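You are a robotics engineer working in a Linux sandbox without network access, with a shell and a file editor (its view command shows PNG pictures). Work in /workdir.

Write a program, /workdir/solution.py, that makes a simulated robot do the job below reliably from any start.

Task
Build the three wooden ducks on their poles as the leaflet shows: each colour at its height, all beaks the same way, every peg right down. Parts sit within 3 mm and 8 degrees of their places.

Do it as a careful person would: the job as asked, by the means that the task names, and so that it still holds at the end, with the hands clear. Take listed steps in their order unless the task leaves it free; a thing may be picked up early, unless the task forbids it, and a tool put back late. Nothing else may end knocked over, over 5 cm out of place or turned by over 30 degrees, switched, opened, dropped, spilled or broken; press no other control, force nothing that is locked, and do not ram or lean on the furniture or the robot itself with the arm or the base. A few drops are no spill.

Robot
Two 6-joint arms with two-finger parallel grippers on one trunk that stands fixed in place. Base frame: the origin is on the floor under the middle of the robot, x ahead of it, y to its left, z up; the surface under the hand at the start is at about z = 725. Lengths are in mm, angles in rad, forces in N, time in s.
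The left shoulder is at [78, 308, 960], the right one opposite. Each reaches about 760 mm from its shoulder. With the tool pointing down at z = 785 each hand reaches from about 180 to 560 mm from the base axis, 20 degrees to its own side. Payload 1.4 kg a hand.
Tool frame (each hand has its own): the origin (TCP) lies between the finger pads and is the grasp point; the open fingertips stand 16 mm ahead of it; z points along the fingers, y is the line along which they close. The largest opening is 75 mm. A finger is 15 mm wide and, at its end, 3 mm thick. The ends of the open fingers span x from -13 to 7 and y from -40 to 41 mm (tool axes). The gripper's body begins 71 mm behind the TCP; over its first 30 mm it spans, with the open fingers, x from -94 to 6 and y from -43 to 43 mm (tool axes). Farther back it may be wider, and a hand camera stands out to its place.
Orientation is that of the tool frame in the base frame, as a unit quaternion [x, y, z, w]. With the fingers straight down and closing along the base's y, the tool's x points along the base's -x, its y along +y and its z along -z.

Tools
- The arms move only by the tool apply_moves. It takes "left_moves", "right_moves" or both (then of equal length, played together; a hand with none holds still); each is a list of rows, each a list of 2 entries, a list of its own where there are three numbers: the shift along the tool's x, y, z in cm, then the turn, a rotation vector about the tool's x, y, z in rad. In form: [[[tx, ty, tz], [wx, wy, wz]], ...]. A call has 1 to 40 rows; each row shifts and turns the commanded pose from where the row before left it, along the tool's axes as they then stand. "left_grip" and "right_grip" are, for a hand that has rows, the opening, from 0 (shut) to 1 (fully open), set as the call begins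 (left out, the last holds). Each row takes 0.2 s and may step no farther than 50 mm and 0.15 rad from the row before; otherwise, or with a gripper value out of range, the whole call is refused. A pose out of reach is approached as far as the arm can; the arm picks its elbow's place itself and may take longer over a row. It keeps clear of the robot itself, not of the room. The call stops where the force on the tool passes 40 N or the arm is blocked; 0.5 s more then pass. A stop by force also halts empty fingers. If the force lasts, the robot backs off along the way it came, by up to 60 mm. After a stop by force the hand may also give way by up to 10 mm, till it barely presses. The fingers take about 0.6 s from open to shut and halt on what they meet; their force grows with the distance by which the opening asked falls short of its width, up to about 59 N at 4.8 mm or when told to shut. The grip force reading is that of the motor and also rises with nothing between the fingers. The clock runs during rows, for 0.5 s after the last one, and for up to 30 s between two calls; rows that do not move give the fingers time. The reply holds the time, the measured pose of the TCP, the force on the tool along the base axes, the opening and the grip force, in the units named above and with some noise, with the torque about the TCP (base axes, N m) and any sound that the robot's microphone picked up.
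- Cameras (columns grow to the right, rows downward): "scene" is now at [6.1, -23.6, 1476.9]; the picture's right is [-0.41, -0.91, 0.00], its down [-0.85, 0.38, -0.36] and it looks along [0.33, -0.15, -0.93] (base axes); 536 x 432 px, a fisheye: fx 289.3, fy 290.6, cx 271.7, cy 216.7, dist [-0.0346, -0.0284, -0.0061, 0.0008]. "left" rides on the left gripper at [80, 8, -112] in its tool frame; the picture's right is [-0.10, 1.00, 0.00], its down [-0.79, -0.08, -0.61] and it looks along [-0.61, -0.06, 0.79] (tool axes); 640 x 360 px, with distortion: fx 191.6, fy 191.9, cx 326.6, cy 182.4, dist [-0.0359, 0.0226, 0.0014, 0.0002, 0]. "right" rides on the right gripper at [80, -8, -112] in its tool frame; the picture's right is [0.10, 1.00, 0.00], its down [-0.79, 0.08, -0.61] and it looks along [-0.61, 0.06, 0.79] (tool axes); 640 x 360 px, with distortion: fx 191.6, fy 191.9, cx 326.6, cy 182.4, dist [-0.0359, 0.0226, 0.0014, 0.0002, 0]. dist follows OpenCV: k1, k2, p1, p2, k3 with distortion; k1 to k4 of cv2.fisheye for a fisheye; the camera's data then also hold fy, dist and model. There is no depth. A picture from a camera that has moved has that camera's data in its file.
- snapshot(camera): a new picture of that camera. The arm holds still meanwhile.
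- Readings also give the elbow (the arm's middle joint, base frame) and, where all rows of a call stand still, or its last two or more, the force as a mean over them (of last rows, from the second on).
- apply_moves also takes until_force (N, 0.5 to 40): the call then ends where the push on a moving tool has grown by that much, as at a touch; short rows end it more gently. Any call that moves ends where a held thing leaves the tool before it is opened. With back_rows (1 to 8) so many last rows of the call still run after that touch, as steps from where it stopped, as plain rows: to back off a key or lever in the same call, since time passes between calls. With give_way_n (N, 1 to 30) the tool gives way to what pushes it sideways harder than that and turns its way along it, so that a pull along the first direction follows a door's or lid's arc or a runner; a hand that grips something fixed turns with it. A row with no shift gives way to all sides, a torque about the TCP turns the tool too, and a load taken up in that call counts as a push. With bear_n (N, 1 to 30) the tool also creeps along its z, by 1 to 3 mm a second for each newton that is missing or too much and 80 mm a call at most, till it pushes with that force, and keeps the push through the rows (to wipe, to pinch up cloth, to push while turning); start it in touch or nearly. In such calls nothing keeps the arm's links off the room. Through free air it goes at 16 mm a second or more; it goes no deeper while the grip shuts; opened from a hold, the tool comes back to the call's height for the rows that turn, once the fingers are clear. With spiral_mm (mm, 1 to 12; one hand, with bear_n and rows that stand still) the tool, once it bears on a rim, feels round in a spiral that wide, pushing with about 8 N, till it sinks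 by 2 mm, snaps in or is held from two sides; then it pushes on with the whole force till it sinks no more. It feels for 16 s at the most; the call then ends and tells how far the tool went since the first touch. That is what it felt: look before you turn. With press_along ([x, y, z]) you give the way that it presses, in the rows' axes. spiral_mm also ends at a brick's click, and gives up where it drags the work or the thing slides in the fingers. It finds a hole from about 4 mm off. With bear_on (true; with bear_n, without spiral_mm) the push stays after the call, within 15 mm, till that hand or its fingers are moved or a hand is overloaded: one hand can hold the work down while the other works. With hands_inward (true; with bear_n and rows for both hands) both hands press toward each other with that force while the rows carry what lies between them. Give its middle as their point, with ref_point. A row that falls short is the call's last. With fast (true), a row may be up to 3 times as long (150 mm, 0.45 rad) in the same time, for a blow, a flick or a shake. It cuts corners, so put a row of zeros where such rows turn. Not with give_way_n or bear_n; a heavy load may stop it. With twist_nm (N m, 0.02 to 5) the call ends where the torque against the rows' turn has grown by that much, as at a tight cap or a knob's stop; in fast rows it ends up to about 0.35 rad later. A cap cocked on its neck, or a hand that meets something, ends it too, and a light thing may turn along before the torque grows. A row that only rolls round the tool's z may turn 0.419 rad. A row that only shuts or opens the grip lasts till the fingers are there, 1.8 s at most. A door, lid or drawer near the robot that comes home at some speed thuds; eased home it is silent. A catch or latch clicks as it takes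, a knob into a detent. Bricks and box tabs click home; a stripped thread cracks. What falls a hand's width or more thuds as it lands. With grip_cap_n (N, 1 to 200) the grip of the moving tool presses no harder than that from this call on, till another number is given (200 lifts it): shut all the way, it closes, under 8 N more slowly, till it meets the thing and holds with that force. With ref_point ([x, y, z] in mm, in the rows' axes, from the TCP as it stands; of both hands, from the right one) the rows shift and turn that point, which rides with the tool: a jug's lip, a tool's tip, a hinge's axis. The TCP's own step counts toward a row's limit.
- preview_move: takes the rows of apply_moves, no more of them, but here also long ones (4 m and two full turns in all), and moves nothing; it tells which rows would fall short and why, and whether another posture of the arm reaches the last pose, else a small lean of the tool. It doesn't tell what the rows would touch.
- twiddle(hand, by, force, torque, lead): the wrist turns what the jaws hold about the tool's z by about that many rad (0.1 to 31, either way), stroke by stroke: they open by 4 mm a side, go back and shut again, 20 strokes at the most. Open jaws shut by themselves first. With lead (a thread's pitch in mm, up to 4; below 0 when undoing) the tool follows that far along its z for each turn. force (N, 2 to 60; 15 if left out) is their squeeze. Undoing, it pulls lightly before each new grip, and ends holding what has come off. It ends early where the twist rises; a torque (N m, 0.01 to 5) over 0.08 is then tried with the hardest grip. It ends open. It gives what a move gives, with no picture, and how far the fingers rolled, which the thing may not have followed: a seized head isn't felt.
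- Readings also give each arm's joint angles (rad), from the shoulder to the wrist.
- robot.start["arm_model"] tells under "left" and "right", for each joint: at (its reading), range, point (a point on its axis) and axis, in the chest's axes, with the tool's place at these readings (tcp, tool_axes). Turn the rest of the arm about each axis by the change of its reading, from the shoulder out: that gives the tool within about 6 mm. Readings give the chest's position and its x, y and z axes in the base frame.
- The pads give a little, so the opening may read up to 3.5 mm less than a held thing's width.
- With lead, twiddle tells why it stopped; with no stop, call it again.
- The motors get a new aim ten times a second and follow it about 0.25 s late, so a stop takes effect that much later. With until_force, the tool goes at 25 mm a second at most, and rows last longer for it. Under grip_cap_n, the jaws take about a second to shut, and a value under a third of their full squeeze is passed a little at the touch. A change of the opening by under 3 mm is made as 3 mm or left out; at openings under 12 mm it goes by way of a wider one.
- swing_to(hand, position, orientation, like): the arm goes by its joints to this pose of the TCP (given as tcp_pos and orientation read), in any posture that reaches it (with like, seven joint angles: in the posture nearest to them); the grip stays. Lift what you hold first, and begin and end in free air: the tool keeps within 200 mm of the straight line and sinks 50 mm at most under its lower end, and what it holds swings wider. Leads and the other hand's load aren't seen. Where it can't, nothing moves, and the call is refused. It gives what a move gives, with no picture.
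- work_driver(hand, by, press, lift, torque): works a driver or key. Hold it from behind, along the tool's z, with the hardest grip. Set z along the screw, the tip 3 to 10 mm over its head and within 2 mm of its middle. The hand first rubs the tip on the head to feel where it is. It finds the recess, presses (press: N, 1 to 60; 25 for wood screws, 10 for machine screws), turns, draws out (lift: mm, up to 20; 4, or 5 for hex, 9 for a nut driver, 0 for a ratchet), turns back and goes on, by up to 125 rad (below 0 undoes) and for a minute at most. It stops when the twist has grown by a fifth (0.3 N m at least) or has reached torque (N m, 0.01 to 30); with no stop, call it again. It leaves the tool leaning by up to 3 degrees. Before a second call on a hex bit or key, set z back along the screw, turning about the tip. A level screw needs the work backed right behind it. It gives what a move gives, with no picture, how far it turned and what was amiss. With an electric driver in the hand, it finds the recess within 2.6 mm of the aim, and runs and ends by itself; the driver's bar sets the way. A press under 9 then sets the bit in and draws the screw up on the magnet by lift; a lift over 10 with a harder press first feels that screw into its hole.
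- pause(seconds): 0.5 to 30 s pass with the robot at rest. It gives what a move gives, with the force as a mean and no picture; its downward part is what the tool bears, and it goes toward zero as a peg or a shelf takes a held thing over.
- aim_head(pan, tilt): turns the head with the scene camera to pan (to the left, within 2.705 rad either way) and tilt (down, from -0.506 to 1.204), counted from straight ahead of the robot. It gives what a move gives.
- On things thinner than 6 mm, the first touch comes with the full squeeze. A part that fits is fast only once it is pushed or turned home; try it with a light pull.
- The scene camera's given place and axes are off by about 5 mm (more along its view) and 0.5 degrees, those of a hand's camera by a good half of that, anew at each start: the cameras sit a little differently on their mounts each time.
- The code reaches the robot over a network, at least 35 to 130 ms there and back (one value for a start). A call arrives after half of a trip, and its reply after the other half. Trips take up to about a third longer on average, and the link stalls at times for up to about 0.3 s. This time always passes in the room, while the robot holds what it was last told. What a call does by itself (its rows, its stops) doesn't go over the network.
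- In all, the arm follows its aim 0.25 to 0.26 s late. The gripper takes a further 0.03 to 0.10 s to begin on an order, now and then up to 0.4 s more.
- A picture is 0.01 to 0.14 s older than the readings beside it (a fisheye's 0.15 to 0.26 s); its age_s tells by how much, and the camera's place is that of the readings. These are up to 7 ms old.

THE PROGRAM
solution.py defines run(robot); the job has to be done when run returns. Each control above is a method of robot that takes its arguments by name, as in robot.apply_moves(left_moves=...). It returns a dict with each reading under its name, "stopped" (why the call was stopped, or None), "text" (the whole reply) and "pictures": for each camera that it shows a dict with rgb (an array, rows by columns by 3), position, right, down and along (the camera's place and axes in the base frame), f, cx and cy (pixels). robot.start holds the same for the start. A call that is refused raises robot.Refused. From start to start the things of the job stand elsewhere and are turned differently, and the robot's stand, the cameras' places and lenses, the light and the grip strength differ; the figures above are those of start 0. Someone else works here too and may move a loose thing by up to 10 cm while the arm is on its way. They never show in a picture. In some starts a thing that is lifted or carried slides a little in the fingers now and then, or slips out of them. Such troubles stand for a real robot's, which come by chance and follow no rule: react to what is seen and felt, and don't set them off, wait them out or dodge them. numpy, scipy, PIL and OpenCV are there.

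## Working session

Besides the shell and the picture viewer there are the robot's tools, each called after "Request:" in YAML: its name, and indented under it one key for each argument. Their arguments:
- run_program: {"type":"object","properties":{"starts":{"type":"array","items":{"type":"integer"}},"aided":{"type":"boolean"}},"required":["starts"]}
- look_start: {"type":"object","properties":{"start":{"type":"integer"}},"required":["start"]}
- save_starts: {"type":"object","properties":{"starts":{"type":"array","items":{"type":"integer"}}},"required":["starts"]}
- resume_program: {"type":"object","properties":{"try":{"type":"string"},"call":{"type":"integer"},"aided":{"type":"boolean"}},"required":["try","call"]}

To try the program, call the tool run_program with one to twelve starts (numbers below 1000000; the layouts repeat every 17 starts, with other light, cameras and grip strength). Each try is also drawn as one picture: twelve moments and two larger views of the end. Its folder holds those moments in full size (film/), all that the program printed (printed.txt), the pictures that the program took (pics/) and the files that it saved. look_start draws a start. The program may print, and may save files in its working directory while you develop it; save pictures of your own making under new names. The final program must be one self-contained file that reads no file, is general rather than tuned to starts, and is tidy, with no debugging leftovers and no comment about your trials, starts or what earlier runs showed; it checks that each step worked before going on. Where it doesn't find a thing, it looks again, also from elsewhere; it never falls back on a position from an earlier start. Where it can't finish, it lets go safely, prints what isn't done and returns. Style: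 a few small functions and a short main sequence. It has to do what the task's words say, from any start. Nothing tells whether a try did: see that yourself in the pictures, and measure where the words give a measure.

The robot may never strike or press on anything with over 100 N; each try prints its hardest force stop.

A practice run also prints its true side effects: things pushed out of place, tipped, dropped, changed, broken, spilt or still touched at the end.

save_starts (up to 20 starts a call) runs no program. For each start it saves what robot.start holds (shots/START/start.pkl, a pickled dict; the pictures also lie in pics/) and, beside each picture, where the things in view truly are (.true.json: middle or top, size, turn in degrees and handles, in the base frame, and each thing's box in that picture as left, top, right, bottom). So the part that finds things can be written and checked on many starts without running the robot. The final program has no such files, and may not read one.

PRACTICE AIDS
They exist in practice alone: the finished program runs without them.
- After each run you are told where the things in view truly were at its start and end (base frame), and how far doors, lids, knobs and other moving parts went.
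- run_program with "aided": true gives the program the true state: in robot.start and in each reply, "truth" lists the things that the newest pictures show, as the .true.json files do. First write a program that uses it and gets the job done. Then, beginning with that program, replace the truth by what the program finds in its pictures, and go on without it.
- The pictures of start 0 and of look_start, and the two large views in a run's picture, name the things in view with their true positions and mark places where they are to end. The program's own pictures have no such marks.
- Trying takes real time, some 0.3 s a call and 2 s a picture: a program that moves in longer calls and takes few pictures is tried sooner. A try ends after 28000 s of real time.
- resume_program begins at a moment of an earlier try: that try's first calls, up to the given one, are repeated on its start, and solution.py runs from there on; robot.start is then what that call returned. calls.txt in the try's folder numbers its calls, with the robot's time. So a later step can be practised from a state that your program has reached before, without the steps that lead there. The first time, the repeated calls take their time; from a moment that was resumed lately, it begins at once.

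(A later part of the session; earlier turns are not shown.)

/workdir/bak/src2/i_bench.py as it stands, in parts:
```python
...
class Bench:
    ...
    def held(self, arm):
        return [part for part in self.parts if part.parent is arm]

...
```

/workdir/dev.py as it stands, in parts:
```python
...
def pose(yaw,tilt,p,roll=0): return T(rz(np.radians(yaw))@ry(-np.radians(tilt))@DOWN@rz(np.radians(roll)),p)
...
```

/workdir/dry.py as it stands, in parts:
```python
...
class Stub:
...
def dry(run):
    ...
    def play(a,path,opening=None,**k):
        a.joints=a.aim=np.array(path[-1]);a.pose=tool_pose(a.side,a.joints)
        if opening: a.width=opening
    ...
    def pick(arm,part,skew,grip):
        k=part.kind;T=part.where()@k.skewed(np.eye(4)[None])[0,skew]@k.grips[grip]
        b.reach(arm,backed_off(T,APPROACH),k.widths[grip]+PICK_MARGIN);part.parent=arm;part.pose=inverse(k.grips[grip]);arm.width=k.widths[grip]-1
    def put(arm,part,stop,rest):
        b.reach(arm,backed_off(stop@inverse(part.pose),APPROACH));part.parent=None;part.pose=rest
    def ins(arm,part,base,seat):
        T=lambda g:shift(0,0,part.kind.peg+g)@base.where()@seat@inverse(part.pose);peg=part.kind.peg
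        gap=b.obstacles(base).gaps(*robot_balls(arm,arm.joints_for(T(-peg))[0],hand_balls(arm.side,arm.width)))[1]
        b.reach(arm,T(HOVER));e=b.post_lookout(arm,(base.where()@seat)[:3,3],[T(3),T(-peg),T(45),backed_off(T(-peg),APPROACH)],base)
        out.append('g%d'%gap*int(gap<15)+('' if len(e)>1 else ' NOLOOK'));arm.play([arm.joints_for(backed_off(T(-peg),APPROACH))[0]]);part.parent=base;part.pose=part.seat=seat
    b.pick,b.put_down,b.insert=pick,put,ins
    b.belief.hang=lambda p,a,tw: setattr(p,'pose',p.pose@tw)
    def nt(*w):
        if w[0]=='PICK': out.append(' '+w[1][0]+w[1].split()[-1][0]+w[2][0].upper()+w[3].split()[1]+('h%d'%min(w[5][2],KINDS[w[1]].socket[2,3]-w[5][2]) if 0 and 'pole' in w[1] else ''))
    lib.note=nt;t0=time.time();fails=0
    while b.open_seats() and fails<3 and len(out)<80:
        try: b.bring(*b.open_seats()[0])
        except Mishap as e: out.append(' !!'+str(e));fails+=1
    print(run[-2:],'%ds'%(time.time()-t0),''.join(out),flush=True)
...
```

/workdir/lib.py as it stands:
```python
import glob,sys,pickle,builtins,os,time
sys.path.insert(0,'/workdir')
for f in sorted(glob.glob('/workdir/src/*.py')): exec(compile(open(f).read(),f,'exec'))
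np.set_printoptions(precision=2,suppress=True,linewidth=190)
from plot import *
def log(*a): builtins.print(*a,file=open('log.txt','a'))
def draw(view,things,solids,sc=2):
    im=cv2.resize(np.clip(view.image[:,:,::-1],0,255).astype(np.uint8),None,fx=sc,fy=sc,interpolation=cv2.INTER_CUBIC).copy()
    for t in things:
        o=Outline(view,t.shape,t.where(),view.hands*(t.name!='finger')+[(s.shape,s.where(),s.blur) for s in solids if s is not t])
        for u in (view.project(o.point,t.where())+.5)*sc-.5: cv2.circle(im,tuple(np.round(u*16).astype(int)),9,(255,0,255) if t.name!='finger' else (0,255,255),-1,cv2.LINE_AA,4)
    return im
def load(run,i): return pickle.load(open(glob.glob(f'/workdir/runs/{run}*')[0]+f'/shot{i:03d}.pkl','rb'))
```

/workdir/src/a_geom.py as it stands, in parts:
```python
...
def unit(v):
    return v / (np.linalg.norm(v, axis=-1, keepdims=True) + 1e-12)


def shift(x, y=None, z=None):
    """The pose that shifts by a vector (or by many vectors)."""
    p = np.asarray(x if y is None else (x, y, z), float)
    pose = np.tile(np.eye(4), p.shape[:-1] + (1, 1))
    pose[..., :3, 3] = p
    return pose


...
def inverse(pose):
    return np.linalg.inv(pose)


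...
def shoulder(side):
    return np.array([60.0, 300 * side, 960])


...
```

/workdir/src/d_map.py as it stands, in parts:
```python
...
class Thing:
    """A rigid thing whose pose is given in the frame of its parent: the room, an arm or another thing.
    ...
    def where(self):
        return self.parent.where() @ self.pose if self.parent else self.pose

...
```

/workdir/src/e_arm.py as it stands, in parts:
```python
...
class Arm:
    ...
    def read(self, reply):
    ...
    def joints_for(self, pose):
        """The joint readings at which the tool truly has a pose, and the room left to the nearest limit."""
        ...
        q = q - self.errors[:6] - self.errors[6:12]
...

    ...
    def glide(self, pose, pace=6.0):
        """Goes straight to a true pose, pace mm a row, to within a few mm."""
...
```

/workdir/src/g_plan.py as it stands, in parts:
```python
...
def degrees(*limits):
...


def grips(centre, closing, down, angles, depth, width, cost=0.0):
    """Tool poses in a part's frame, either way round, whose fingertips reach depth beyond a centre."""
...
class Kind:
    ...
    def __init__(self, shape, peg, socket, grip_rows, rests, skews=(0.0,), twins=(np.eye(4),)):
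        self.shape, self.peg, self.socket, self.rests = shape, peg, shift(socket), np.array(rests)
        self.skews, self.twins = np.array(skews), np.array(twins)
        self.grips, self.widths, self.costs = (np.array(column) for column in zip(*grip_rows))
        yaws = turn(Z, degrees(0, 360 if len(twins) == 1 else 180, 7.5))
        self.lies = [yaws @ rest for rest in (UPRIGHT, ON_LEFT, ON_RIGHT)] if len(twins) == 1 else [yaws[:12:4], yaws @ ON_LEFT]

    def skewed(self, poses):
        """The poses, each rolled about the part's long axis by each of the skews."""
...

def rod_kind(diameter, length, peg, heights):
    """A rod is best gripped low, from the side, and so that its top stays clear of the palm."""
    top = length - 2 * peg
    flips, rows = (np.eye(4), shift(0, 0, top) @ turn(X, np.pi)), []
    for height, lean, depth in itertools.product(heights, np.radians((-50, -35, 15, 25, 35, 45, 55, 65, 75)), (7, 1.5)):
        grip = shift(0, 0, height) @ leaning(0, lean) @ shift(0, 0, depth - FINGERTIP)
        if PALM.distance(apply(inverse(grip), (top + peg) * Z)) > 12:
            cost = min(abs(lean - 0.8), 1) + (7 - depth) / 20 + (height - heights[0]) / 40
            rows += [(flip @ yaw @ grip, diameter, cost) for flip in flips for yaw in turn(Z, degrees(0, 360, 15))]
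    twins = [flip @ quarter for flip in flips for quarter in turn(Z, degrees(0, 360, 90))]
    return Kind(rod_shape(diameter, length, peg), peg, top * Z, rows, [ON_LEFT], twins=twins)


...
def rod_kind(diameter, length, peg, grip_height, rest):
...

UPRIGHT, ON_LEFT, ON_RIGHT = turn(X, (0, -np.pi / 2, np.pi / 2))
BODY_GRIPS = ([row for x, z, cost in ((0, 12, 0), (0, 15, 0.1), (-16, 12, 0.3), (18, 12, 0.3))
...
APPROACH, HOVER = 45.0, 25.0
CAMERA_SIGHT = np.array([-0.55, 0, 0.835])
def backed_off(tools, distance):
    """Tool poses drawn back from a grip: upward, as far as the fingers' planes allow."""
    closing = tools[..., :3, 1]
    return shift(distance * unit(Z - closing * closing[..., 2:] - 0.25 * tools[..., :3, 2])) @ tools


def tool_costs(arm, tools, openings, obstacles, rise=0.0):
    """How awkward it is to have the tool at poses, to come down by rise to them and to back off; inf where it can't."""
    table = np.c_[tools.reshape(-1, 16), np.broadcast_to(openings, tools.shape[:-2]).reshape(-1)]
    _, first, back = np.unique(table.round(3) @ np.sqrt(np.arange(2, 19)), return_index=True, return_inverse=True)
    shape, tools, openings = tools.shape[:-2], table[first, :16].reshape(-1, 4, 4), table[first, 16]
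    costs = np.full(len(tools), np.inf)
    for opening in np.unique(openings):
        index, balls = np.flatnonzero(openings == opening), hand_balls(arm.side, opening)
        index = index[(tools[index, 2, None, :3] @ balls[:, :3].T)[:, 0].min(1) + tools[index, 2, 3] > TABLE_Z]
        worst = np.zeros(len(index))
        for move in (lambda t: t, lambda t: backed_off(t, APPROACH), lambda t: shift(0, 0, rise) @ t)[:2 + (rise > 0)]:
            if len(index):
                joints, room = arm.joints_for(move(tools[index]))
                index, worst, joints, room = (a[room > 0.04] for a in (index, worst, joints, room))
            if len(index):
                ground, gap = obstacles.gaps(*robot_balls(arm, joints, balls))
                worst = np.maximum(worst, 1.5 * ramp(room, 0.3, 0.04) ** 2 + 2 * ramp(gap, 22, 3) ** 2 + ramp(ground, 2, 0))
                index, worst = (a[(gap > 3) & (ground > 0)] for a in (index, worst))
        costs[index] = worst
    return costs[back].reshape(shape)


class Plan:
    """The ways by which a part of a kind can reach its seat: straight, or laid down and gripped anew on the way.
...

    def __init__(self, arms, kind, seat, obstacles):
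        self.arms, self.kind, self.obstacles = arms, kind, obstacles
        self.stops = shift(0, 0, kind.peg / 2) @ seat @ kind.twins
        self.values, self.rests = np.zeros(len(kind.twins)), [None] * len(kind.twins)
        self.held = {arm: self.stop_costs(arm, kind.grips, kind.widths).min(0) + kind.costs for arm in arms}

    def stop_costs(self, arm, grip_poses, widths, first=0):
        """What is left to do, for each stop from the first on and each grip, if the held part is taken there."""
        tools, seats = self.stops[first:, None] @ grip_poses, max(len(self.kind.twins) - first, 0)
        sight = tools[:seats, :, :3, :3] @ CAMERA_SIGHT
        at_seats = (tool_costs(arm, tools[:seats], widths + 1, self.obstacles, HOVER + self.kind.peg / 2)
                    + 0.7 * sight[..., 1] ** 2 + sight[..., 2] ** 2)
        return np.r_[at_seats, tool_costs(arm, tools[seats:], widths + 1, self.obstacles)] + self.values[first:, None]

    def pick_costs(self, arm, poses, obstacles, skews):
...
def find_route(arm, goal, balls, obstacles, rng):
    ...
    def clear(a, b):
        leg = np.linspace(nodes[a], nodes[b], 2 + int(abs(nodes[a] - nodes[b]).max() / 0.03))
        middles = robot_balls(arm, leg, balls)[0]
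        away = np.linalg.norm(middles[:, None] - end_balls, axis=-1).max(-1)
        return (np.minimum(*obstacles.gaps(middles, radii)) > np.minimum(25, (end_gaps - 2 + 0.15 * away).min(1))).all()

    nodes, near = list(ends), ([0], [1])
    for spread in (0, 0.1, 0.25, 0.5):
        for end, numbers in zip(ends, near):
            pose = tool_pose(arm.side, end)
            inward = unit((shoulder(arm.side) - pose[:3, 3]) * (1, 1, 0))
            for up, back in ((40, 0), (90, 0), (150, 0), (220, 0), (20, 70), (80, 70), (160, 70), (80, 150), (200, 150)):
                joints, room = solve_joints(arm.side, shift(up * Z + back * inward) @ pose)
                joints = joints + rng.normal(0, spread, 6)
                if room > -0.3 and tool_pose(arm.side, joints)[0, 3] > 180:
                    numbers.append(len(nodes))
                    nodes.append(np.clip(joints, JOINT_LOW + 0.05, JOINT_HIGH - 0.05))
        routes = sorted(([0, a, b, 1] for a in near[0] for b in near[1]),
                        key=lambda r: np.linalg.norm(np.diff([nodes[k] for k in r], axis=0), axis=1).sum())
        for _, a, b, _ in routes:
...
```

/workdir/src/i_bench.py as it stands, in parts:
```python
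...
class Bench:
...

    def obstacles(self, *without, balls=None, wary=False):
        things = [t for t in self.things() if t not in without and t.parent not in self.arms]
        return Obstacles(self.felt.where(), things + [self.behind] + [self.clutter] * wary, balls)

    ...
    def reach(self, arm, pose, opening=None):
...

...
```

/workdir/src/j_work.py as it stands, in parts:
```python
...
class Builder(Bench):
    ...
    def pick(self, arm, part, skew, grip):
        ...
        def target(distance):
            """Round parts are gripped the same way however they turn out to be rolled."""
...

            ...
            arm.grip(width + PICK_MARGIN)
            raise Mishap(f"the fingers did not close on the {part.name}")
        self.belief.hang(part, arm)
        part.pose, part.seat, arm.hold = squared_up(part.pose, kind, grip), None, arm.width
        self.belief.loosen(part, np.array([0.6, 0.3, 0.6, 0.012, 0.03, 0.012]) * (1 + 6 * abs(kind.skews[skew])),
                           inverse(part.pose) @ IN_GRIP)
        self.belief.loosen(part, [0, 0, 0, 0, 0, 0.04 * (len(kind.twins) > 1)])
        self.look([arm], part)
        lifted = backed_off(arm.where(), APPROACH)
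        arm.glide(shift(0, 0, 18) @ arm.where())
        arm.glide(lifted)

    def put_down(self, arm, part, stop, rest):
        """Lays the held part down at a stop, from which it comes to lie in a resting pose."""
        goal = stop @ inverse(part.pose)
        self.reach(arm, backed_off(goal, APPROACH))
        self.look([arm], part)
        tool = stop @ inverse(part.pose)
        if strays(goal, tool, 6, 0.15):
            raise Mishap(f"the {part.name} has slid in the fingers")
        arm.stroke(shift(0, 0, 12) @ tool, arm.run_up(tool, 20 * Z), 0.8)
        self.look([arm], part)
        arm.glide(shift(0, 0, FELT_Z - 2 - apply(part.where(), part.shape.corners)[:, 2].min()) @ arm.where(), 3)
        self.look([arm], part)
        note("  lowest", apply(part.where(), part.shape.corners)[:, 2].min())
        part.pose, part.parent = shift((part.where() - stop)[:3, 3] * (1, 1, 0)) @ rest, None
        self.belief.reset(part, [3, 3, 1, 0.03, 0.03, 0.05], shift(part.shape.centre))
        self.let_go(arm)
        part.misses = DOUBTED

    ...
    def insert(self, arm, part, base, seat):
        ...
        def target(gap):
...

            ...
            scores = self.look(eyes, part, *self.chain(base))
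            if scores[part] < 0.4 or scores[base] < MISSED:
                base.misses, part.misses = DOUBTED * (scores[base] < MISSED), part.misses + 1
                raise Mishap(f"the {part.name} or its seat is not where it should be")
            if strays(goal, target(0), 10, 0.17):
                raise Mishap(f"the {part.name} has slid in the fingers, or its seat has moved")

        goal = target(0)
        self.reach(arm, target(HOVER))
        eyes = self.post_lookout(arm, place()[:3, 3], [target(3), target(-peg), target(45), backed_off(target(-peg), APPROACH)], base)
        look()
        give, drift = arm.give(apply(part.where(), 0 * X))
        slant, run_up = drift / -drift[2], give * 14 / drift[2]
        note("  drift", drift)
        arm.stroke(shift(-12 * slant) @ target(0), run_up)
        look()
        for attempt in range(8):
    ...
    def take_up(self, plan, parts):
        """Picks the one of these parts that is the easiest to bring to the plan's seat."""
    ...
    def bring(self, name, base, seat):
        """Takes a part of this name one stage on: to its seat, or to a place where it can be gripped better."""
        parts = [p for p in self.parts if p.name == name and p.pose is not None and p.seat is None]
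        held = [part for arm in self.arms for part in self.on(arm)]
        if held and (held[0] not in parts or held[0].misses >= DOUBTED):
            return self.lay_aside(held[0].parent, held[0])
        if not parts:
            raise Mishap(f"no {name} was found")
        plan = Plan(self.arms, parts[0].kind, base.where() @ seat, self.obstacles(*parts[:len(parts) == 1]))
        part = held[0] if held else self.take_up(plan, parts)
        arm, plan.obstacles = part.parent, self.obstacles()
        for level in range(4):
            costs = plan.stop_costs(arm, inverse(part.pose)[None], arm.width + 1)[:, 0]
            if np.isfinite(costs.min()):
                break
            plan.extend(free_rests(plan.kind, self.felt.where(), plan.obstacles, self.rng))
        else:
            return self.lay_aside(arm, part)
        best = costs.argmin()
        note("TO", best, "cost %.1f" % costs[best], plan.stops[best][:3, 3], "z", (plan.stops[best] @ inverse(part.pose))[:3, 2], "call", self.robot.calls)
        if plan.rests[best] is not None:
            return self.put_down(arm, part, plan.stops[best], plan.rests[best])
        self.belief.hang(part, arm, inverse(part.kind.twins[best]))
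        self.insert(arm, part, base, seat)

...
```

```bash
cd /workdir; python3 - <<'E'
s=open('src/g_plan.py').read()
a=s.index("UPRIGHT, ON_LEFT, ON_RIGHT)] if len(twins) == 1 else [yaws[:12:4], yaws @ ON_LEFT]\n\n    def skewed",s.index("def rod_kind(diameter, length, peg, heights)"))
b=s.index("UPRIGHT, ON_LEFT, ON_RIGHT = turn")
s=s[:a]+s[b:]
open('src/g_plan.py','w').write(s)
E
sed -n 20,72p src/g_plan.py | cut -c1-110 | grep -n "def \|^[A-Z]"; export OMP_NUM_THREADS=1 OPENBLAS_NUM_THREADS=1; time (timeout 550 python3 dry.py 0 1 2 3 4 5 6 > v/o1.txt & timeout 550 python3 dry.py 7 8 9 10 11 12 > v/o2.txt; wait); cat v/o1.txt v/o2.txt
```

```text
6:    def __init__(self, shape, peg, socket, grip_rows, rests, skews=(0.0,), twins=(np.eye(4),)):
13:    def skewed(self, poses):
17:    def lowered(self, poses, level):
22:def rod_kind(diameter, length, peg, heights):
35:UPRIGHT, ON_LEFT, ON_RIGHT = turn(X, (0, -np.pi / 2, np.pi / 2))
36:BODY_GRIPS = ([row for x, z, cost in ((0, 12, 0), (0, 15, 0.1), (-16, 12, 0.3), (18, 12, 0.3))
39:HEAD_GRIPS = (grips(np.array([0, 0, 10.5]), Y, -Z, degrees(-50, 51, 10), 5, 17.8)
41:KINDS = {"body": Kind(BODY, POLE_PEG, NECK_HOLE, BODY_GRIPS, [UPRIGHT, ON_LEFT, ON_RIGHT], degrees(-30, 31, 15
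47:PICK_MARGIN, SKEW_MARGIN, RELEASE_MARGIN = 18.0, 30.0, 12.0
48:APPROACH, HOVER = 45.0, 25.0
49:CAMERA_SIGHT = np.array([-0.55, 0, 0.835])
52:def backed_off(tools, distance):Traceback (most recent call last):
  File "/workdir/dry.py", line 40, in <module>
    for k in sys.argv[1:]: dry(RUNS[int(k)])
                           ~~~^^^^^^^^^^^^^^
  File "/workdir/dry.py", line 37, in dry
    try: b.bring(*b.open_seats()[0])
         ~~~~~~~^^^^^^^^^^^^^^^^^^^^
  File "/workdir/src/j_work.py", line 276, in bring
    self.insert(arm, part, base, seat)
    ~~~~~~~~~~~^^^^^^^^^^^^^^^^^^^^^^^
  File "/workdir/dry.py", line 29, in ins
    b.reach(arm,T(HOVER));e=b.post_lookout(arm,(base.where()@seat)[:3,3],[T(3),T(-peg),T(45),backed_off(T(-peg),APPROACH)],base)
    ~~~~~~~^^^^^^^^^^^^^^
  File "/workdir/src/i_bench.py", line 80, in reach
    self.travel(arm, arm.joints_for(pose)[0], opening)
    ~~~~~~~~~~~^^^^^^^^^^^^^^^^^^^^^^^^^^^^^^^^^^^^^^^
  File "/workdir/src/i_bench.py", line 65, in travel
    self.follow_route(arm, joints, opening)
    ~~~~~~~~~~~~~~~~~^^^^^^^^^^^^^^^^^^^^^^
  File "/workdir/src/i_bench.py", line 77, in follow_route
    self.allow_slip(arm)
    ~~~~~~~~~~~~~~~^^^^^
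  File "/workdir/src/i_bench.py", line 84, in allow_slip
    self.belief.loosen(part, share * np.array([0.4, 0.05, 0.4, 0.002, 0.02, 0.002]), inverse(part.pose) @ IN_GRIP)
    ~~~~~~~~~~~~~~~~~~^^^^^^^^^^^^^^^^^^^^^^^^^^^^^^^^^^^^^^^^^^^^^^^^^^^^^^^^^^^^^^^^^^^^^^^^^^^^^^^^^^^^^^^^^^^^
  File "/workdir/src/d_map.py", line 53, in loosen
    self.cov[member.slot, member.slot] += root @ root.T
ValueError: operands could not be broadcast together with shapes (1,1,48,48) (6,6) (1,1,48,48) 
Traceback (most recent call last):
  File "/workdir/dry.py", line 40, in <module>
    for k in sys.argv[1:]: dry(RUNS[int(k)])
                           ~~~^^^^^^^^^^^^^^
  File "/workdir/dry.py", line 37, in dry
    try: b.bring(*b.open_seats()[0])
         ~~~~~~~^^^^^^^^^^^^^^^^^^^^
  File "/workdir/src/j_work.py", line 276, in bring
    self.insert(arm, part, base, seat)
    ~~~~~~~~~~~^^^^^^^^^^^^^^^^^^^^^^^
  File "/workdir/dry.py", line 29, in ins
    b.reach(arm,T(HOVER));e=b.post_lookout(arm,(base.where()@seat)[:3,3],[T(3),T(-peg),T(45),backed_off(T(-peg),APPROACH)],base)
    ~~~~~~~^^^^^^^^^^^^^^
  File "/workdir/src/i_bench.py", line 80, in reach
    self.travel(arm, arm.joints_for(pose)[0], opening)
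    ~~~~~~~~~~~^^^^^^^^^^^^^^^^^^^^^^^^^^^^^^^^^^^^^^^
  File "/workdir/src/i_bench.py", line 65, in travel
    self.follow_route(arm, joints, opening)
    ~~~~~~~~~~~~~~~~~^^^^^^^^^^^^^^^^^^^^^^
  File "/workdir/src/i_bench.py", line 77, in follow_route
    self.allow_slip(arm)
    ~~~~~~~~~~~~~~~^^^^^
  File "/workdir/src/i_bench.py", line 84, in allow_slip
    self.belief.loosen(part, share * np.array([0.4, 0.05, 0.4, 0.002, 0.02, 0.002]), inverse(part.pose) @ IN_GRIP)
    ~~~~~~~~~~~~~~~~~~^^^^^^^^^^^^^^^^^^^^^^^^^^^^^^^^^^^^^^^^^^^^^^^^^^^^^^^^^^^^^^^^^^^^^^^^^^^^^^^^^^^^^^^^^^^^
  File "/workdir/src/d_map.py", line 53, in loosen
    self.cov[member.slot, member.slot] += root @ root.T
ValueError: operands could not be broadcast together with shapes (1,1,48,48) (6,6) (1,1,48,48) 

real	0m1.313s
user	0m2.085s
sys	0m0.217s
```

```bash
cd /workdir; sed -i 's/b.pick,b.put_down,b.insert=pick,put,ins/b.pick,b.put_down,b.insert=pick,put,ins;b.allow_slip=lambda a:0/' dry.py; export OMP_NUM_THREADS=1 OPENBLAS_NUM_THREADS=1; time (timeout 550 python3 dry.py 0 1 2 3 4 5 6 > v/o1.txt 2>v/e1.txt & timeout 550 python3 dry.py 7 8 9 10 11 12 > v/o2.txt 2>v/e2.txt; wait); cat v/o1.txt v/o2.txt; tail -n 4 v/e1.txt v/e2.txt
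```

```text
20 5s  spR0.4 mpR0.1 lpR0.2 !!the right arm finds no clear way lpR0.2 !!the right arm finds no clear way lpR0.2 rbL3.5 !!the right arm finds no clear way
17 28s  spR0.5 mpR0.1 lpR0.2 !!the right arm finds no clear way lpR0.2 !!the right arm finds no clear way lpR0.2 rbL2.2 bbL3.3 bbR1.8 ybL3.3 ybR1.8g5 nnR0.2 nnR0.5g13 nnR0.6 hhL2.0 hhL3.8 hhR2.1g0 hhL3.1 hhR1.1
18 19s  spL1.1 mpR0.1 lpR0.2 rbL5.5 rbL3.8 rbL2.3 bbL3.4 bbL1.4 ybL3.7 ybL1.5 nnL0.2 nnR0.5g13 nnR1.1 hhL1.1 hhL3.7 hhR2.2g-1 hhL3.0 hhL1.2
19 112s  spR0.4 mpR0.1 lpR0.2 rbL5.1 rbL3.1 bbL3.8 bbL1.6 ybL5.7 ybL1.7g1 nnL0.2 nnR0.5g13 nnR0.7 hhL1.4 hhL3.8 hhR2.1g0 !!the head cannot be brought to its place !!the head cannot be brought to its place !!the head cannot be brought to its place
21 4s  spR0.4 mpR0.1 lpR0.2 !!the right arm finds no clear way lpR0.2 !!the right arm finds no clear way lpR0.2 rbL3.5 !!the right arm finds no clear way
23 2s  spL0.4 mpL0.1 lpL0.2 rbL1.7 !!the left arm finds no clear way rbL1.7 !!the left arm finds no clear way rbL1.7 !!the left arm finds no clear way
24 19s  spR0.5 mpR0.1 lpR0.2 !!the right arm finds no clear way lpR0.2 !!the right arm finds no clear way lpR0.2 rbL3.2 rbL1.7 bbR3.5 bbR1.5 NOLOOK ybL3.5 ybL1.4 nnR0.3 nnR1.1g13 nnR0.9 hhL1.5 hhR2.6g-1 hhL3.3 hhR1.2
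26 2s  spR0.5 mpR0.1 lpR0.2 !!the right arm finds no clear way lpR0.2 !!the right arm finds no clear way lpR0.2 !!the right arm finds no clear way
27 6s  spR0.5 mpR0.1 lpR0.2 !!the right arm finds no clear way lpR0.2 !!the right arm finds no clear way lpR0.2 rbL4.7 rbR2.6 bbL3.7 !!the right arm finds no clear way
28 25s  spR0.5 mpR0.1 lpR0.2 rbL4.8 rbL3.0 bbL4.0 bbL1.5 ybL4.3 ybL2.2 nnL0.2 nnR0.5g13 nnR0.6 hhL1.4 hhL2.6g-1 hhL3.1 hhL1.2
29 38s  spR0.5 mpR0.1 lpR0.2 !!the right arm finds no clear way lpR0.2 !!the right arm finds no clear way lpR0.2 rbL3.1 rbL1.6 bbR1.6 ybR2.0 nnR0.2 nnR0.5g13 nnR0.3 hhL1.6 hhL4.1 hhR2.1g0 hhL3.4 hhR1.1
31 118s  spL0.9 mpR0.1 lpR0.2 rbL4.2 rbL2.0 bbL3.6 bbR1.5 NOLOOK ybL3.7 ybL1.6g1 nnL0.2 nnR0.5g13 nnR0.4 hhL1.4 hhL3.7 hhR2.2g0 !!the head cannot be brought to its place !!the head cannot be brought to its place !!the head cannot be brought to its place
32 24s  spR0.6 mpR0.1 lpR0.2 rbL2.0 bbL3.3 bbR1.8 ybL1.6 nnL0.2 nnR0.5g13 nnR0.4 hhL1.3 hhL2.7g-1 hhL2.5
==> v/e1.txt <==

==> v/e2.txt <==
real	3m38.205s
user	6m41.920s
sys	0m5.959s
```

```bash
cd /workdir; python3 - <<'E'
s=open('src/g_plan.py').read()
s=s.replace('''    """Tool poses drawn back from a grip: upward, as far as the fingers' planes allow."""''','''    """Tool poses drawn back from a grip and upward, along the fingers' planes."""''')
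s=s.replace("closing[..., 2:] - 0.25 * tools[..., :3, 2])","closing[..., 2:] - tools[..., :3, 2])")
s=s.replace("def tool_costs(arm, tools, openings, obstacles, rise=0.0):","def tool_costs(arm, tools, openings, obstacles):")
s=s.replace("to come down by rise to them and to back off; inf where it can't.","to back off and to rise from them; inf where it can't.")
s=s.replace("lambda t: shift(0, 0, rise) @ t)[:2 + (rise > 0)]:","lambda t: shift(0, 0, LIFT) @ t):")
s=s.replace("APPROACH, HOVER = 45.0, 25.0","APPROACH, LIFT = 50.0, 38.0")
s=s.replace("""    def __init__(self, arms, kind, seat, obstacles):
        self.arms, self.kind, self.obstacles = arms, kind, obstacles
        self.stops = shift(0, 0, kind.peg / 2) @ seat @ kind.twins
""","""    def __init__(self, arms, kind, seat, obstacles):
        self.arms, self.kind, self.obstacles = arms, kind, obstacles
        self.stops = seat @ kind.twins
""")
s=s.replace("""        tools, seats = self.stops[first:, None] @ grip_poses, max(len(self.kind.twins) - first, 0)
        sight = tools[:seats, :, :3, :3] @ CAMERA_SIGHT
        at_seats = (tool_costs(arm, tools[:seats], widths + 1, self.obstacles, HOVER + self.kind.peg / 2)
                    + 0.7 * sight[..., 1] ** 2 + sight[..., 2] ** 2)
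        return np.r_[at_seats, tool_costs(arm, tools[seats:], widths + 1, self.obstacles)] + self.values[first:, None]
""","""        tools, seats = self.stops[first:, None] @ grip_poses, max(len(self.kind.twins) - first, 0)
        costs, sight = tool_costs(arm, tools, widths + 6, self.obstacles), tools[:seats, :, :3, :3] @ CAMERA_SIGHT
        costs[:seats] += 0.7 * sight[..., 1] ** 2 + sight[..., 2] ** 2
        return costs + self.values[first:, None]
""")
s=s.replace("((0, 12, 0), (0, 15, 0.1), (-16, 12, 0.3), (18, 12, 0.3))","((0, 12, 0), (0, 15, 0.1), (0, 18.5, 0.4), (-16, 12, 0.3), (18, 12, 0.3))")
s=s.replace("""HEAD_GRIPS = (grips(np.array([0, 0, 10.5]), Y, -Z, degrees(-50, 51, 10), 5, 17.8)
""","""HEAD_GRIPS = (grips(np.array([0, 0, 10.5]), Y, -Z, degrees(-50, 51, 10), 5, 17.8)
              + grips(np.array([0, 0, 15]), Y, -Z, degrees(-50, 51, 10), 3.5, 17.8, 0.5)
""")
s=s.replace("""            inward = unit((shoulder(arm.side) - pose[:3, 3]) * (1, 1, 0))
""","""            inward = unit(unit((shoulder(arm.side) - pose[:3, 3]) * (1, 1, 0)) - 2 * pose[:3, 2] * (1, 1, 0))
""")
s=s.replace("(end_gaps - 2 + 0.15 * away)","(end_gaps - 2 + 0.15 * np.maximum(away - 20, 0))")
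open('src/g_plan.py','w').write(s)
s=open('src/j_work.py').read()
s=s.replace("""        lifted = backed_off(arm.where(), APPROACH)
        arm.glide(shift(0, 0, 18) @ arm.where())
        arm.glide(lifted)
""","""        arm.glide(shift(0, 0, LIFT) @ arm.where())
""")
s=s.replace("self.reach(arm, backed_off(goal, APPROACH))","self.reach(arm, shift(0, 0, LIFT) @ goal)")
s=s.replace("self.reach(arm, target(HOVER))","self.reach(arm, target(LIFT - peg))")
s=s.replace("""        plan = Plan(self.arms, parts[0].kind, base.where() @ seat, self.obstacles(*parts[:len(parts) == 1]))
        part = held[0] if held else self.take_up(plan, parts)
        arm, plan.obstacles = part.parent, self.obstacles()
""","""        plan = Plan(self.arms, parts[0].kind, base.where() @ seat, self.obstacles(*parts[:len(parts) == 1], under=base))
        part = held[0] if held else self.take_up(plan, parts)
        arm, plan.obstacles = part.parent, self.obstacles(under=base)
""")
open('src/j_work.py','w').write(s)
s=open('src/i_bench.py').read()
s=s.replace("""    def obstacles(self, *without, balls=None, wary=False):
        things = [t for t in self.things() if t not in without and t.parent not in self.arms]
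""","""    def obstacles(self, *without, balls=None, wary=False, under=None):
        \"\"\"What a hand has to keep clear of; it may come near the top of a rod under the part that it sets.\"\"\"
        things = [t for t in self.things() if t not in without and t.parent not in self.arms]
        if under in self.parts and len(under.kind.twins) > 1:
            things[things.index(under)] = Thing("rod", under.shape, shift(-28 * Z) @ under.where())
""")
open('src/i_bench.py','w').write(s)
s=open('dry.py').read()
s=s.replace("T(HOVER)","T(LIFT-peg)").replace("b.reach(arm,backed_off(stop@inverse(part.pose),APPROACH))","b.reach(arm,shift(0,0,LIFT)@stop@inverse(part.pose))")
s=s.replace("arm.width=k.widths[grip]-1","arm.width=k.widths[grip]-1;arm.play([arm.joints_for(shift(0,0,LIFT)@T)[0]])")
s=s.replace("part.parent=None;part.pose=rest","arm.play([arm.joints_for(backed_off(stop@inverse(part.pose),APPROACH))[0]],arm.width+12);part.parent=None;part.pose=rest")
s=s.replace("backed_off(T(-peg),APPROACH))[0]]);part","backed_off(T(-peg),APPROACH))[0]],arm.width+12);part")
s=s.replace("if 0 and 'pole' in w[1]","if 'long' in w[1]")
open('dry.py','w').write(s)
E
cat > fdry.sh <<'E'
export OMP_NUM_THREADS=1 OPENBLAS_NUM_THREADS=1; (timeout 550 python3 dry.py 0 1 2 3 4 5 6 > v/o1.txt 2>v/e1.txt & timeout 550 python3 dry.py 7 8 9 10 11 12 > v/o2.txt 2>v/e2.txt; wait); cat v/o1.txt v/o2.txt; tail -qn 4 v/e1.txt v/e2.txt
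E
time bash fdry.sh
```

```text
20 15s  spR0.5 mpR0.1 lpR0.2h57 rbL2.8 rbR0.4 NOLOOK bbL3.5 bbL0.6 ybL4.3 ybL0.4 nnR0.6 nnR0.8g13 nnR4.4 nnR0.7 hhL0.8 !!the head cannot be brought to its place !!the head cannot be brought to its place !!the head cannot be brought to its place
17 10s  spR0.5 mpR0.1 lpR0.2h57 rbL1.3 bbL2.7 bbR1.2 ybL2.4 ybR0.9 nnR0.6 nnR0.8g13 nnR0.8 hhL1.4 !!the head cannot be brought to its place !!the head cannot be brought to its place !!the head cannot be brought to its place
18 8s  spL1.2 mpR0.1 lpR0.2h57 rbL3.7 rbL1.3 bbL2.9 bbL0.4 ybL3.2 ybL0.8 nnL0.6 nnR0.8g13 nnR1.2 hhL0.4 !!the head cannot be brought to its place !!the head cannot be brought to its place !!the head cannot be brought to its place
19 37s  spR0.4 mpR0.1 lpR0.2h57 !!the red body cannot be brought to its place !!the red body cannot be brought to its place !!the red body cannot be brought to its place
21 10s  spR0.4 mpR0.1 lpR0.2h57 rbL3.2 rbL0.8 bbR2.8 bbR0.4 NOLOOK ybR3.5 ybL0.4 nnR0.8 nnR0.9g13 nnR2.1 hhL1.0 !!the head cannot be brought to its place !!the head cannot be brought to its place !!the head cannot be brought to its place
23 17s  spL0.5 mpL0.1 lpL0.2h57 rbL0.7 bbR1.3 ybL0.9 nnL0.6 nnR0.8g13 nnL0.7 hhL0.6 hhL1.0 hhL2.1 hhL0.4
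24 13s  spR0.5 mpR0.1 lpR0.2h57 rbL2.7 rbL1.2 bbR3.1 bbR0.7 NOLOOK ybL3.5 ybR1.0 NOLOOK nnR0.6 nnR1.4 nnR1.2 hhL0.8 !!the head cannot be brought to its place !!the head cannot be brought to its place !!the head cannot be brought to its place
26 19s  spR0.5 mpR0.1 lpR0.2h57 rbL0.7 bbR0.9 ybL1.4 nnL0.6 nnR0.8g13 nnR0.6 hhL0.8 hhL2.2 hhR0.7 hhL1.7
27 15s  spR0.5 mpR0.1 lpR0.2h57 rbR3.5 rbR1.1 NOLOOK bbL3.2 bbL0.4 ybL2.9 ybL0.4 nnL0.6 nnR1.2g13 nnR1.1 hhL2.1 hhL0.4 !!the head cannot be brought to its place !!the head cannot be brought to its place !!the head cannot be brought to its place
28 13s  spR0.5 mpR0.1 lpR0.2h57 rbL5.9 rbL2.7 bbL3.6 bbL0.8 ybL4.9 ybL1.1 nnL0.6 nnR0.8g13 nnR0.9 hhL0.7 !!the head cannot be brought to its place !!the head cannot be brought to its place !!the head cannot be brought to its place
29 48s  spR0.5 mpR0.1 lpR0.2h57 rbL2.2 rbL0.7 bbR0.9 ybR1.5 nnR0.6 nnR0.8g13 nnR0.6 hhL0.9 hhL4.1 hhR2.1 hhL2.7 hhR0.4
31 33s  spL0.9 mpR0.1 lpR0.2h57 !!the red body cannot be brought to its place !!the red body cannot be brought to its place !!the red body cannot be brought to its place
32 16s  spR0.6 mpR0.1 lpR0.2h57 rbL1.1 bbL2.3 bbR0.7 ybL0.7 nnL0.6 nnR0.8g13 nnR0.7 hhL0.6 hhL2.3 hhR0.8 hhL1.9
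real	2m28.301s
user	4m16.918s
sys	0m3.848s
```

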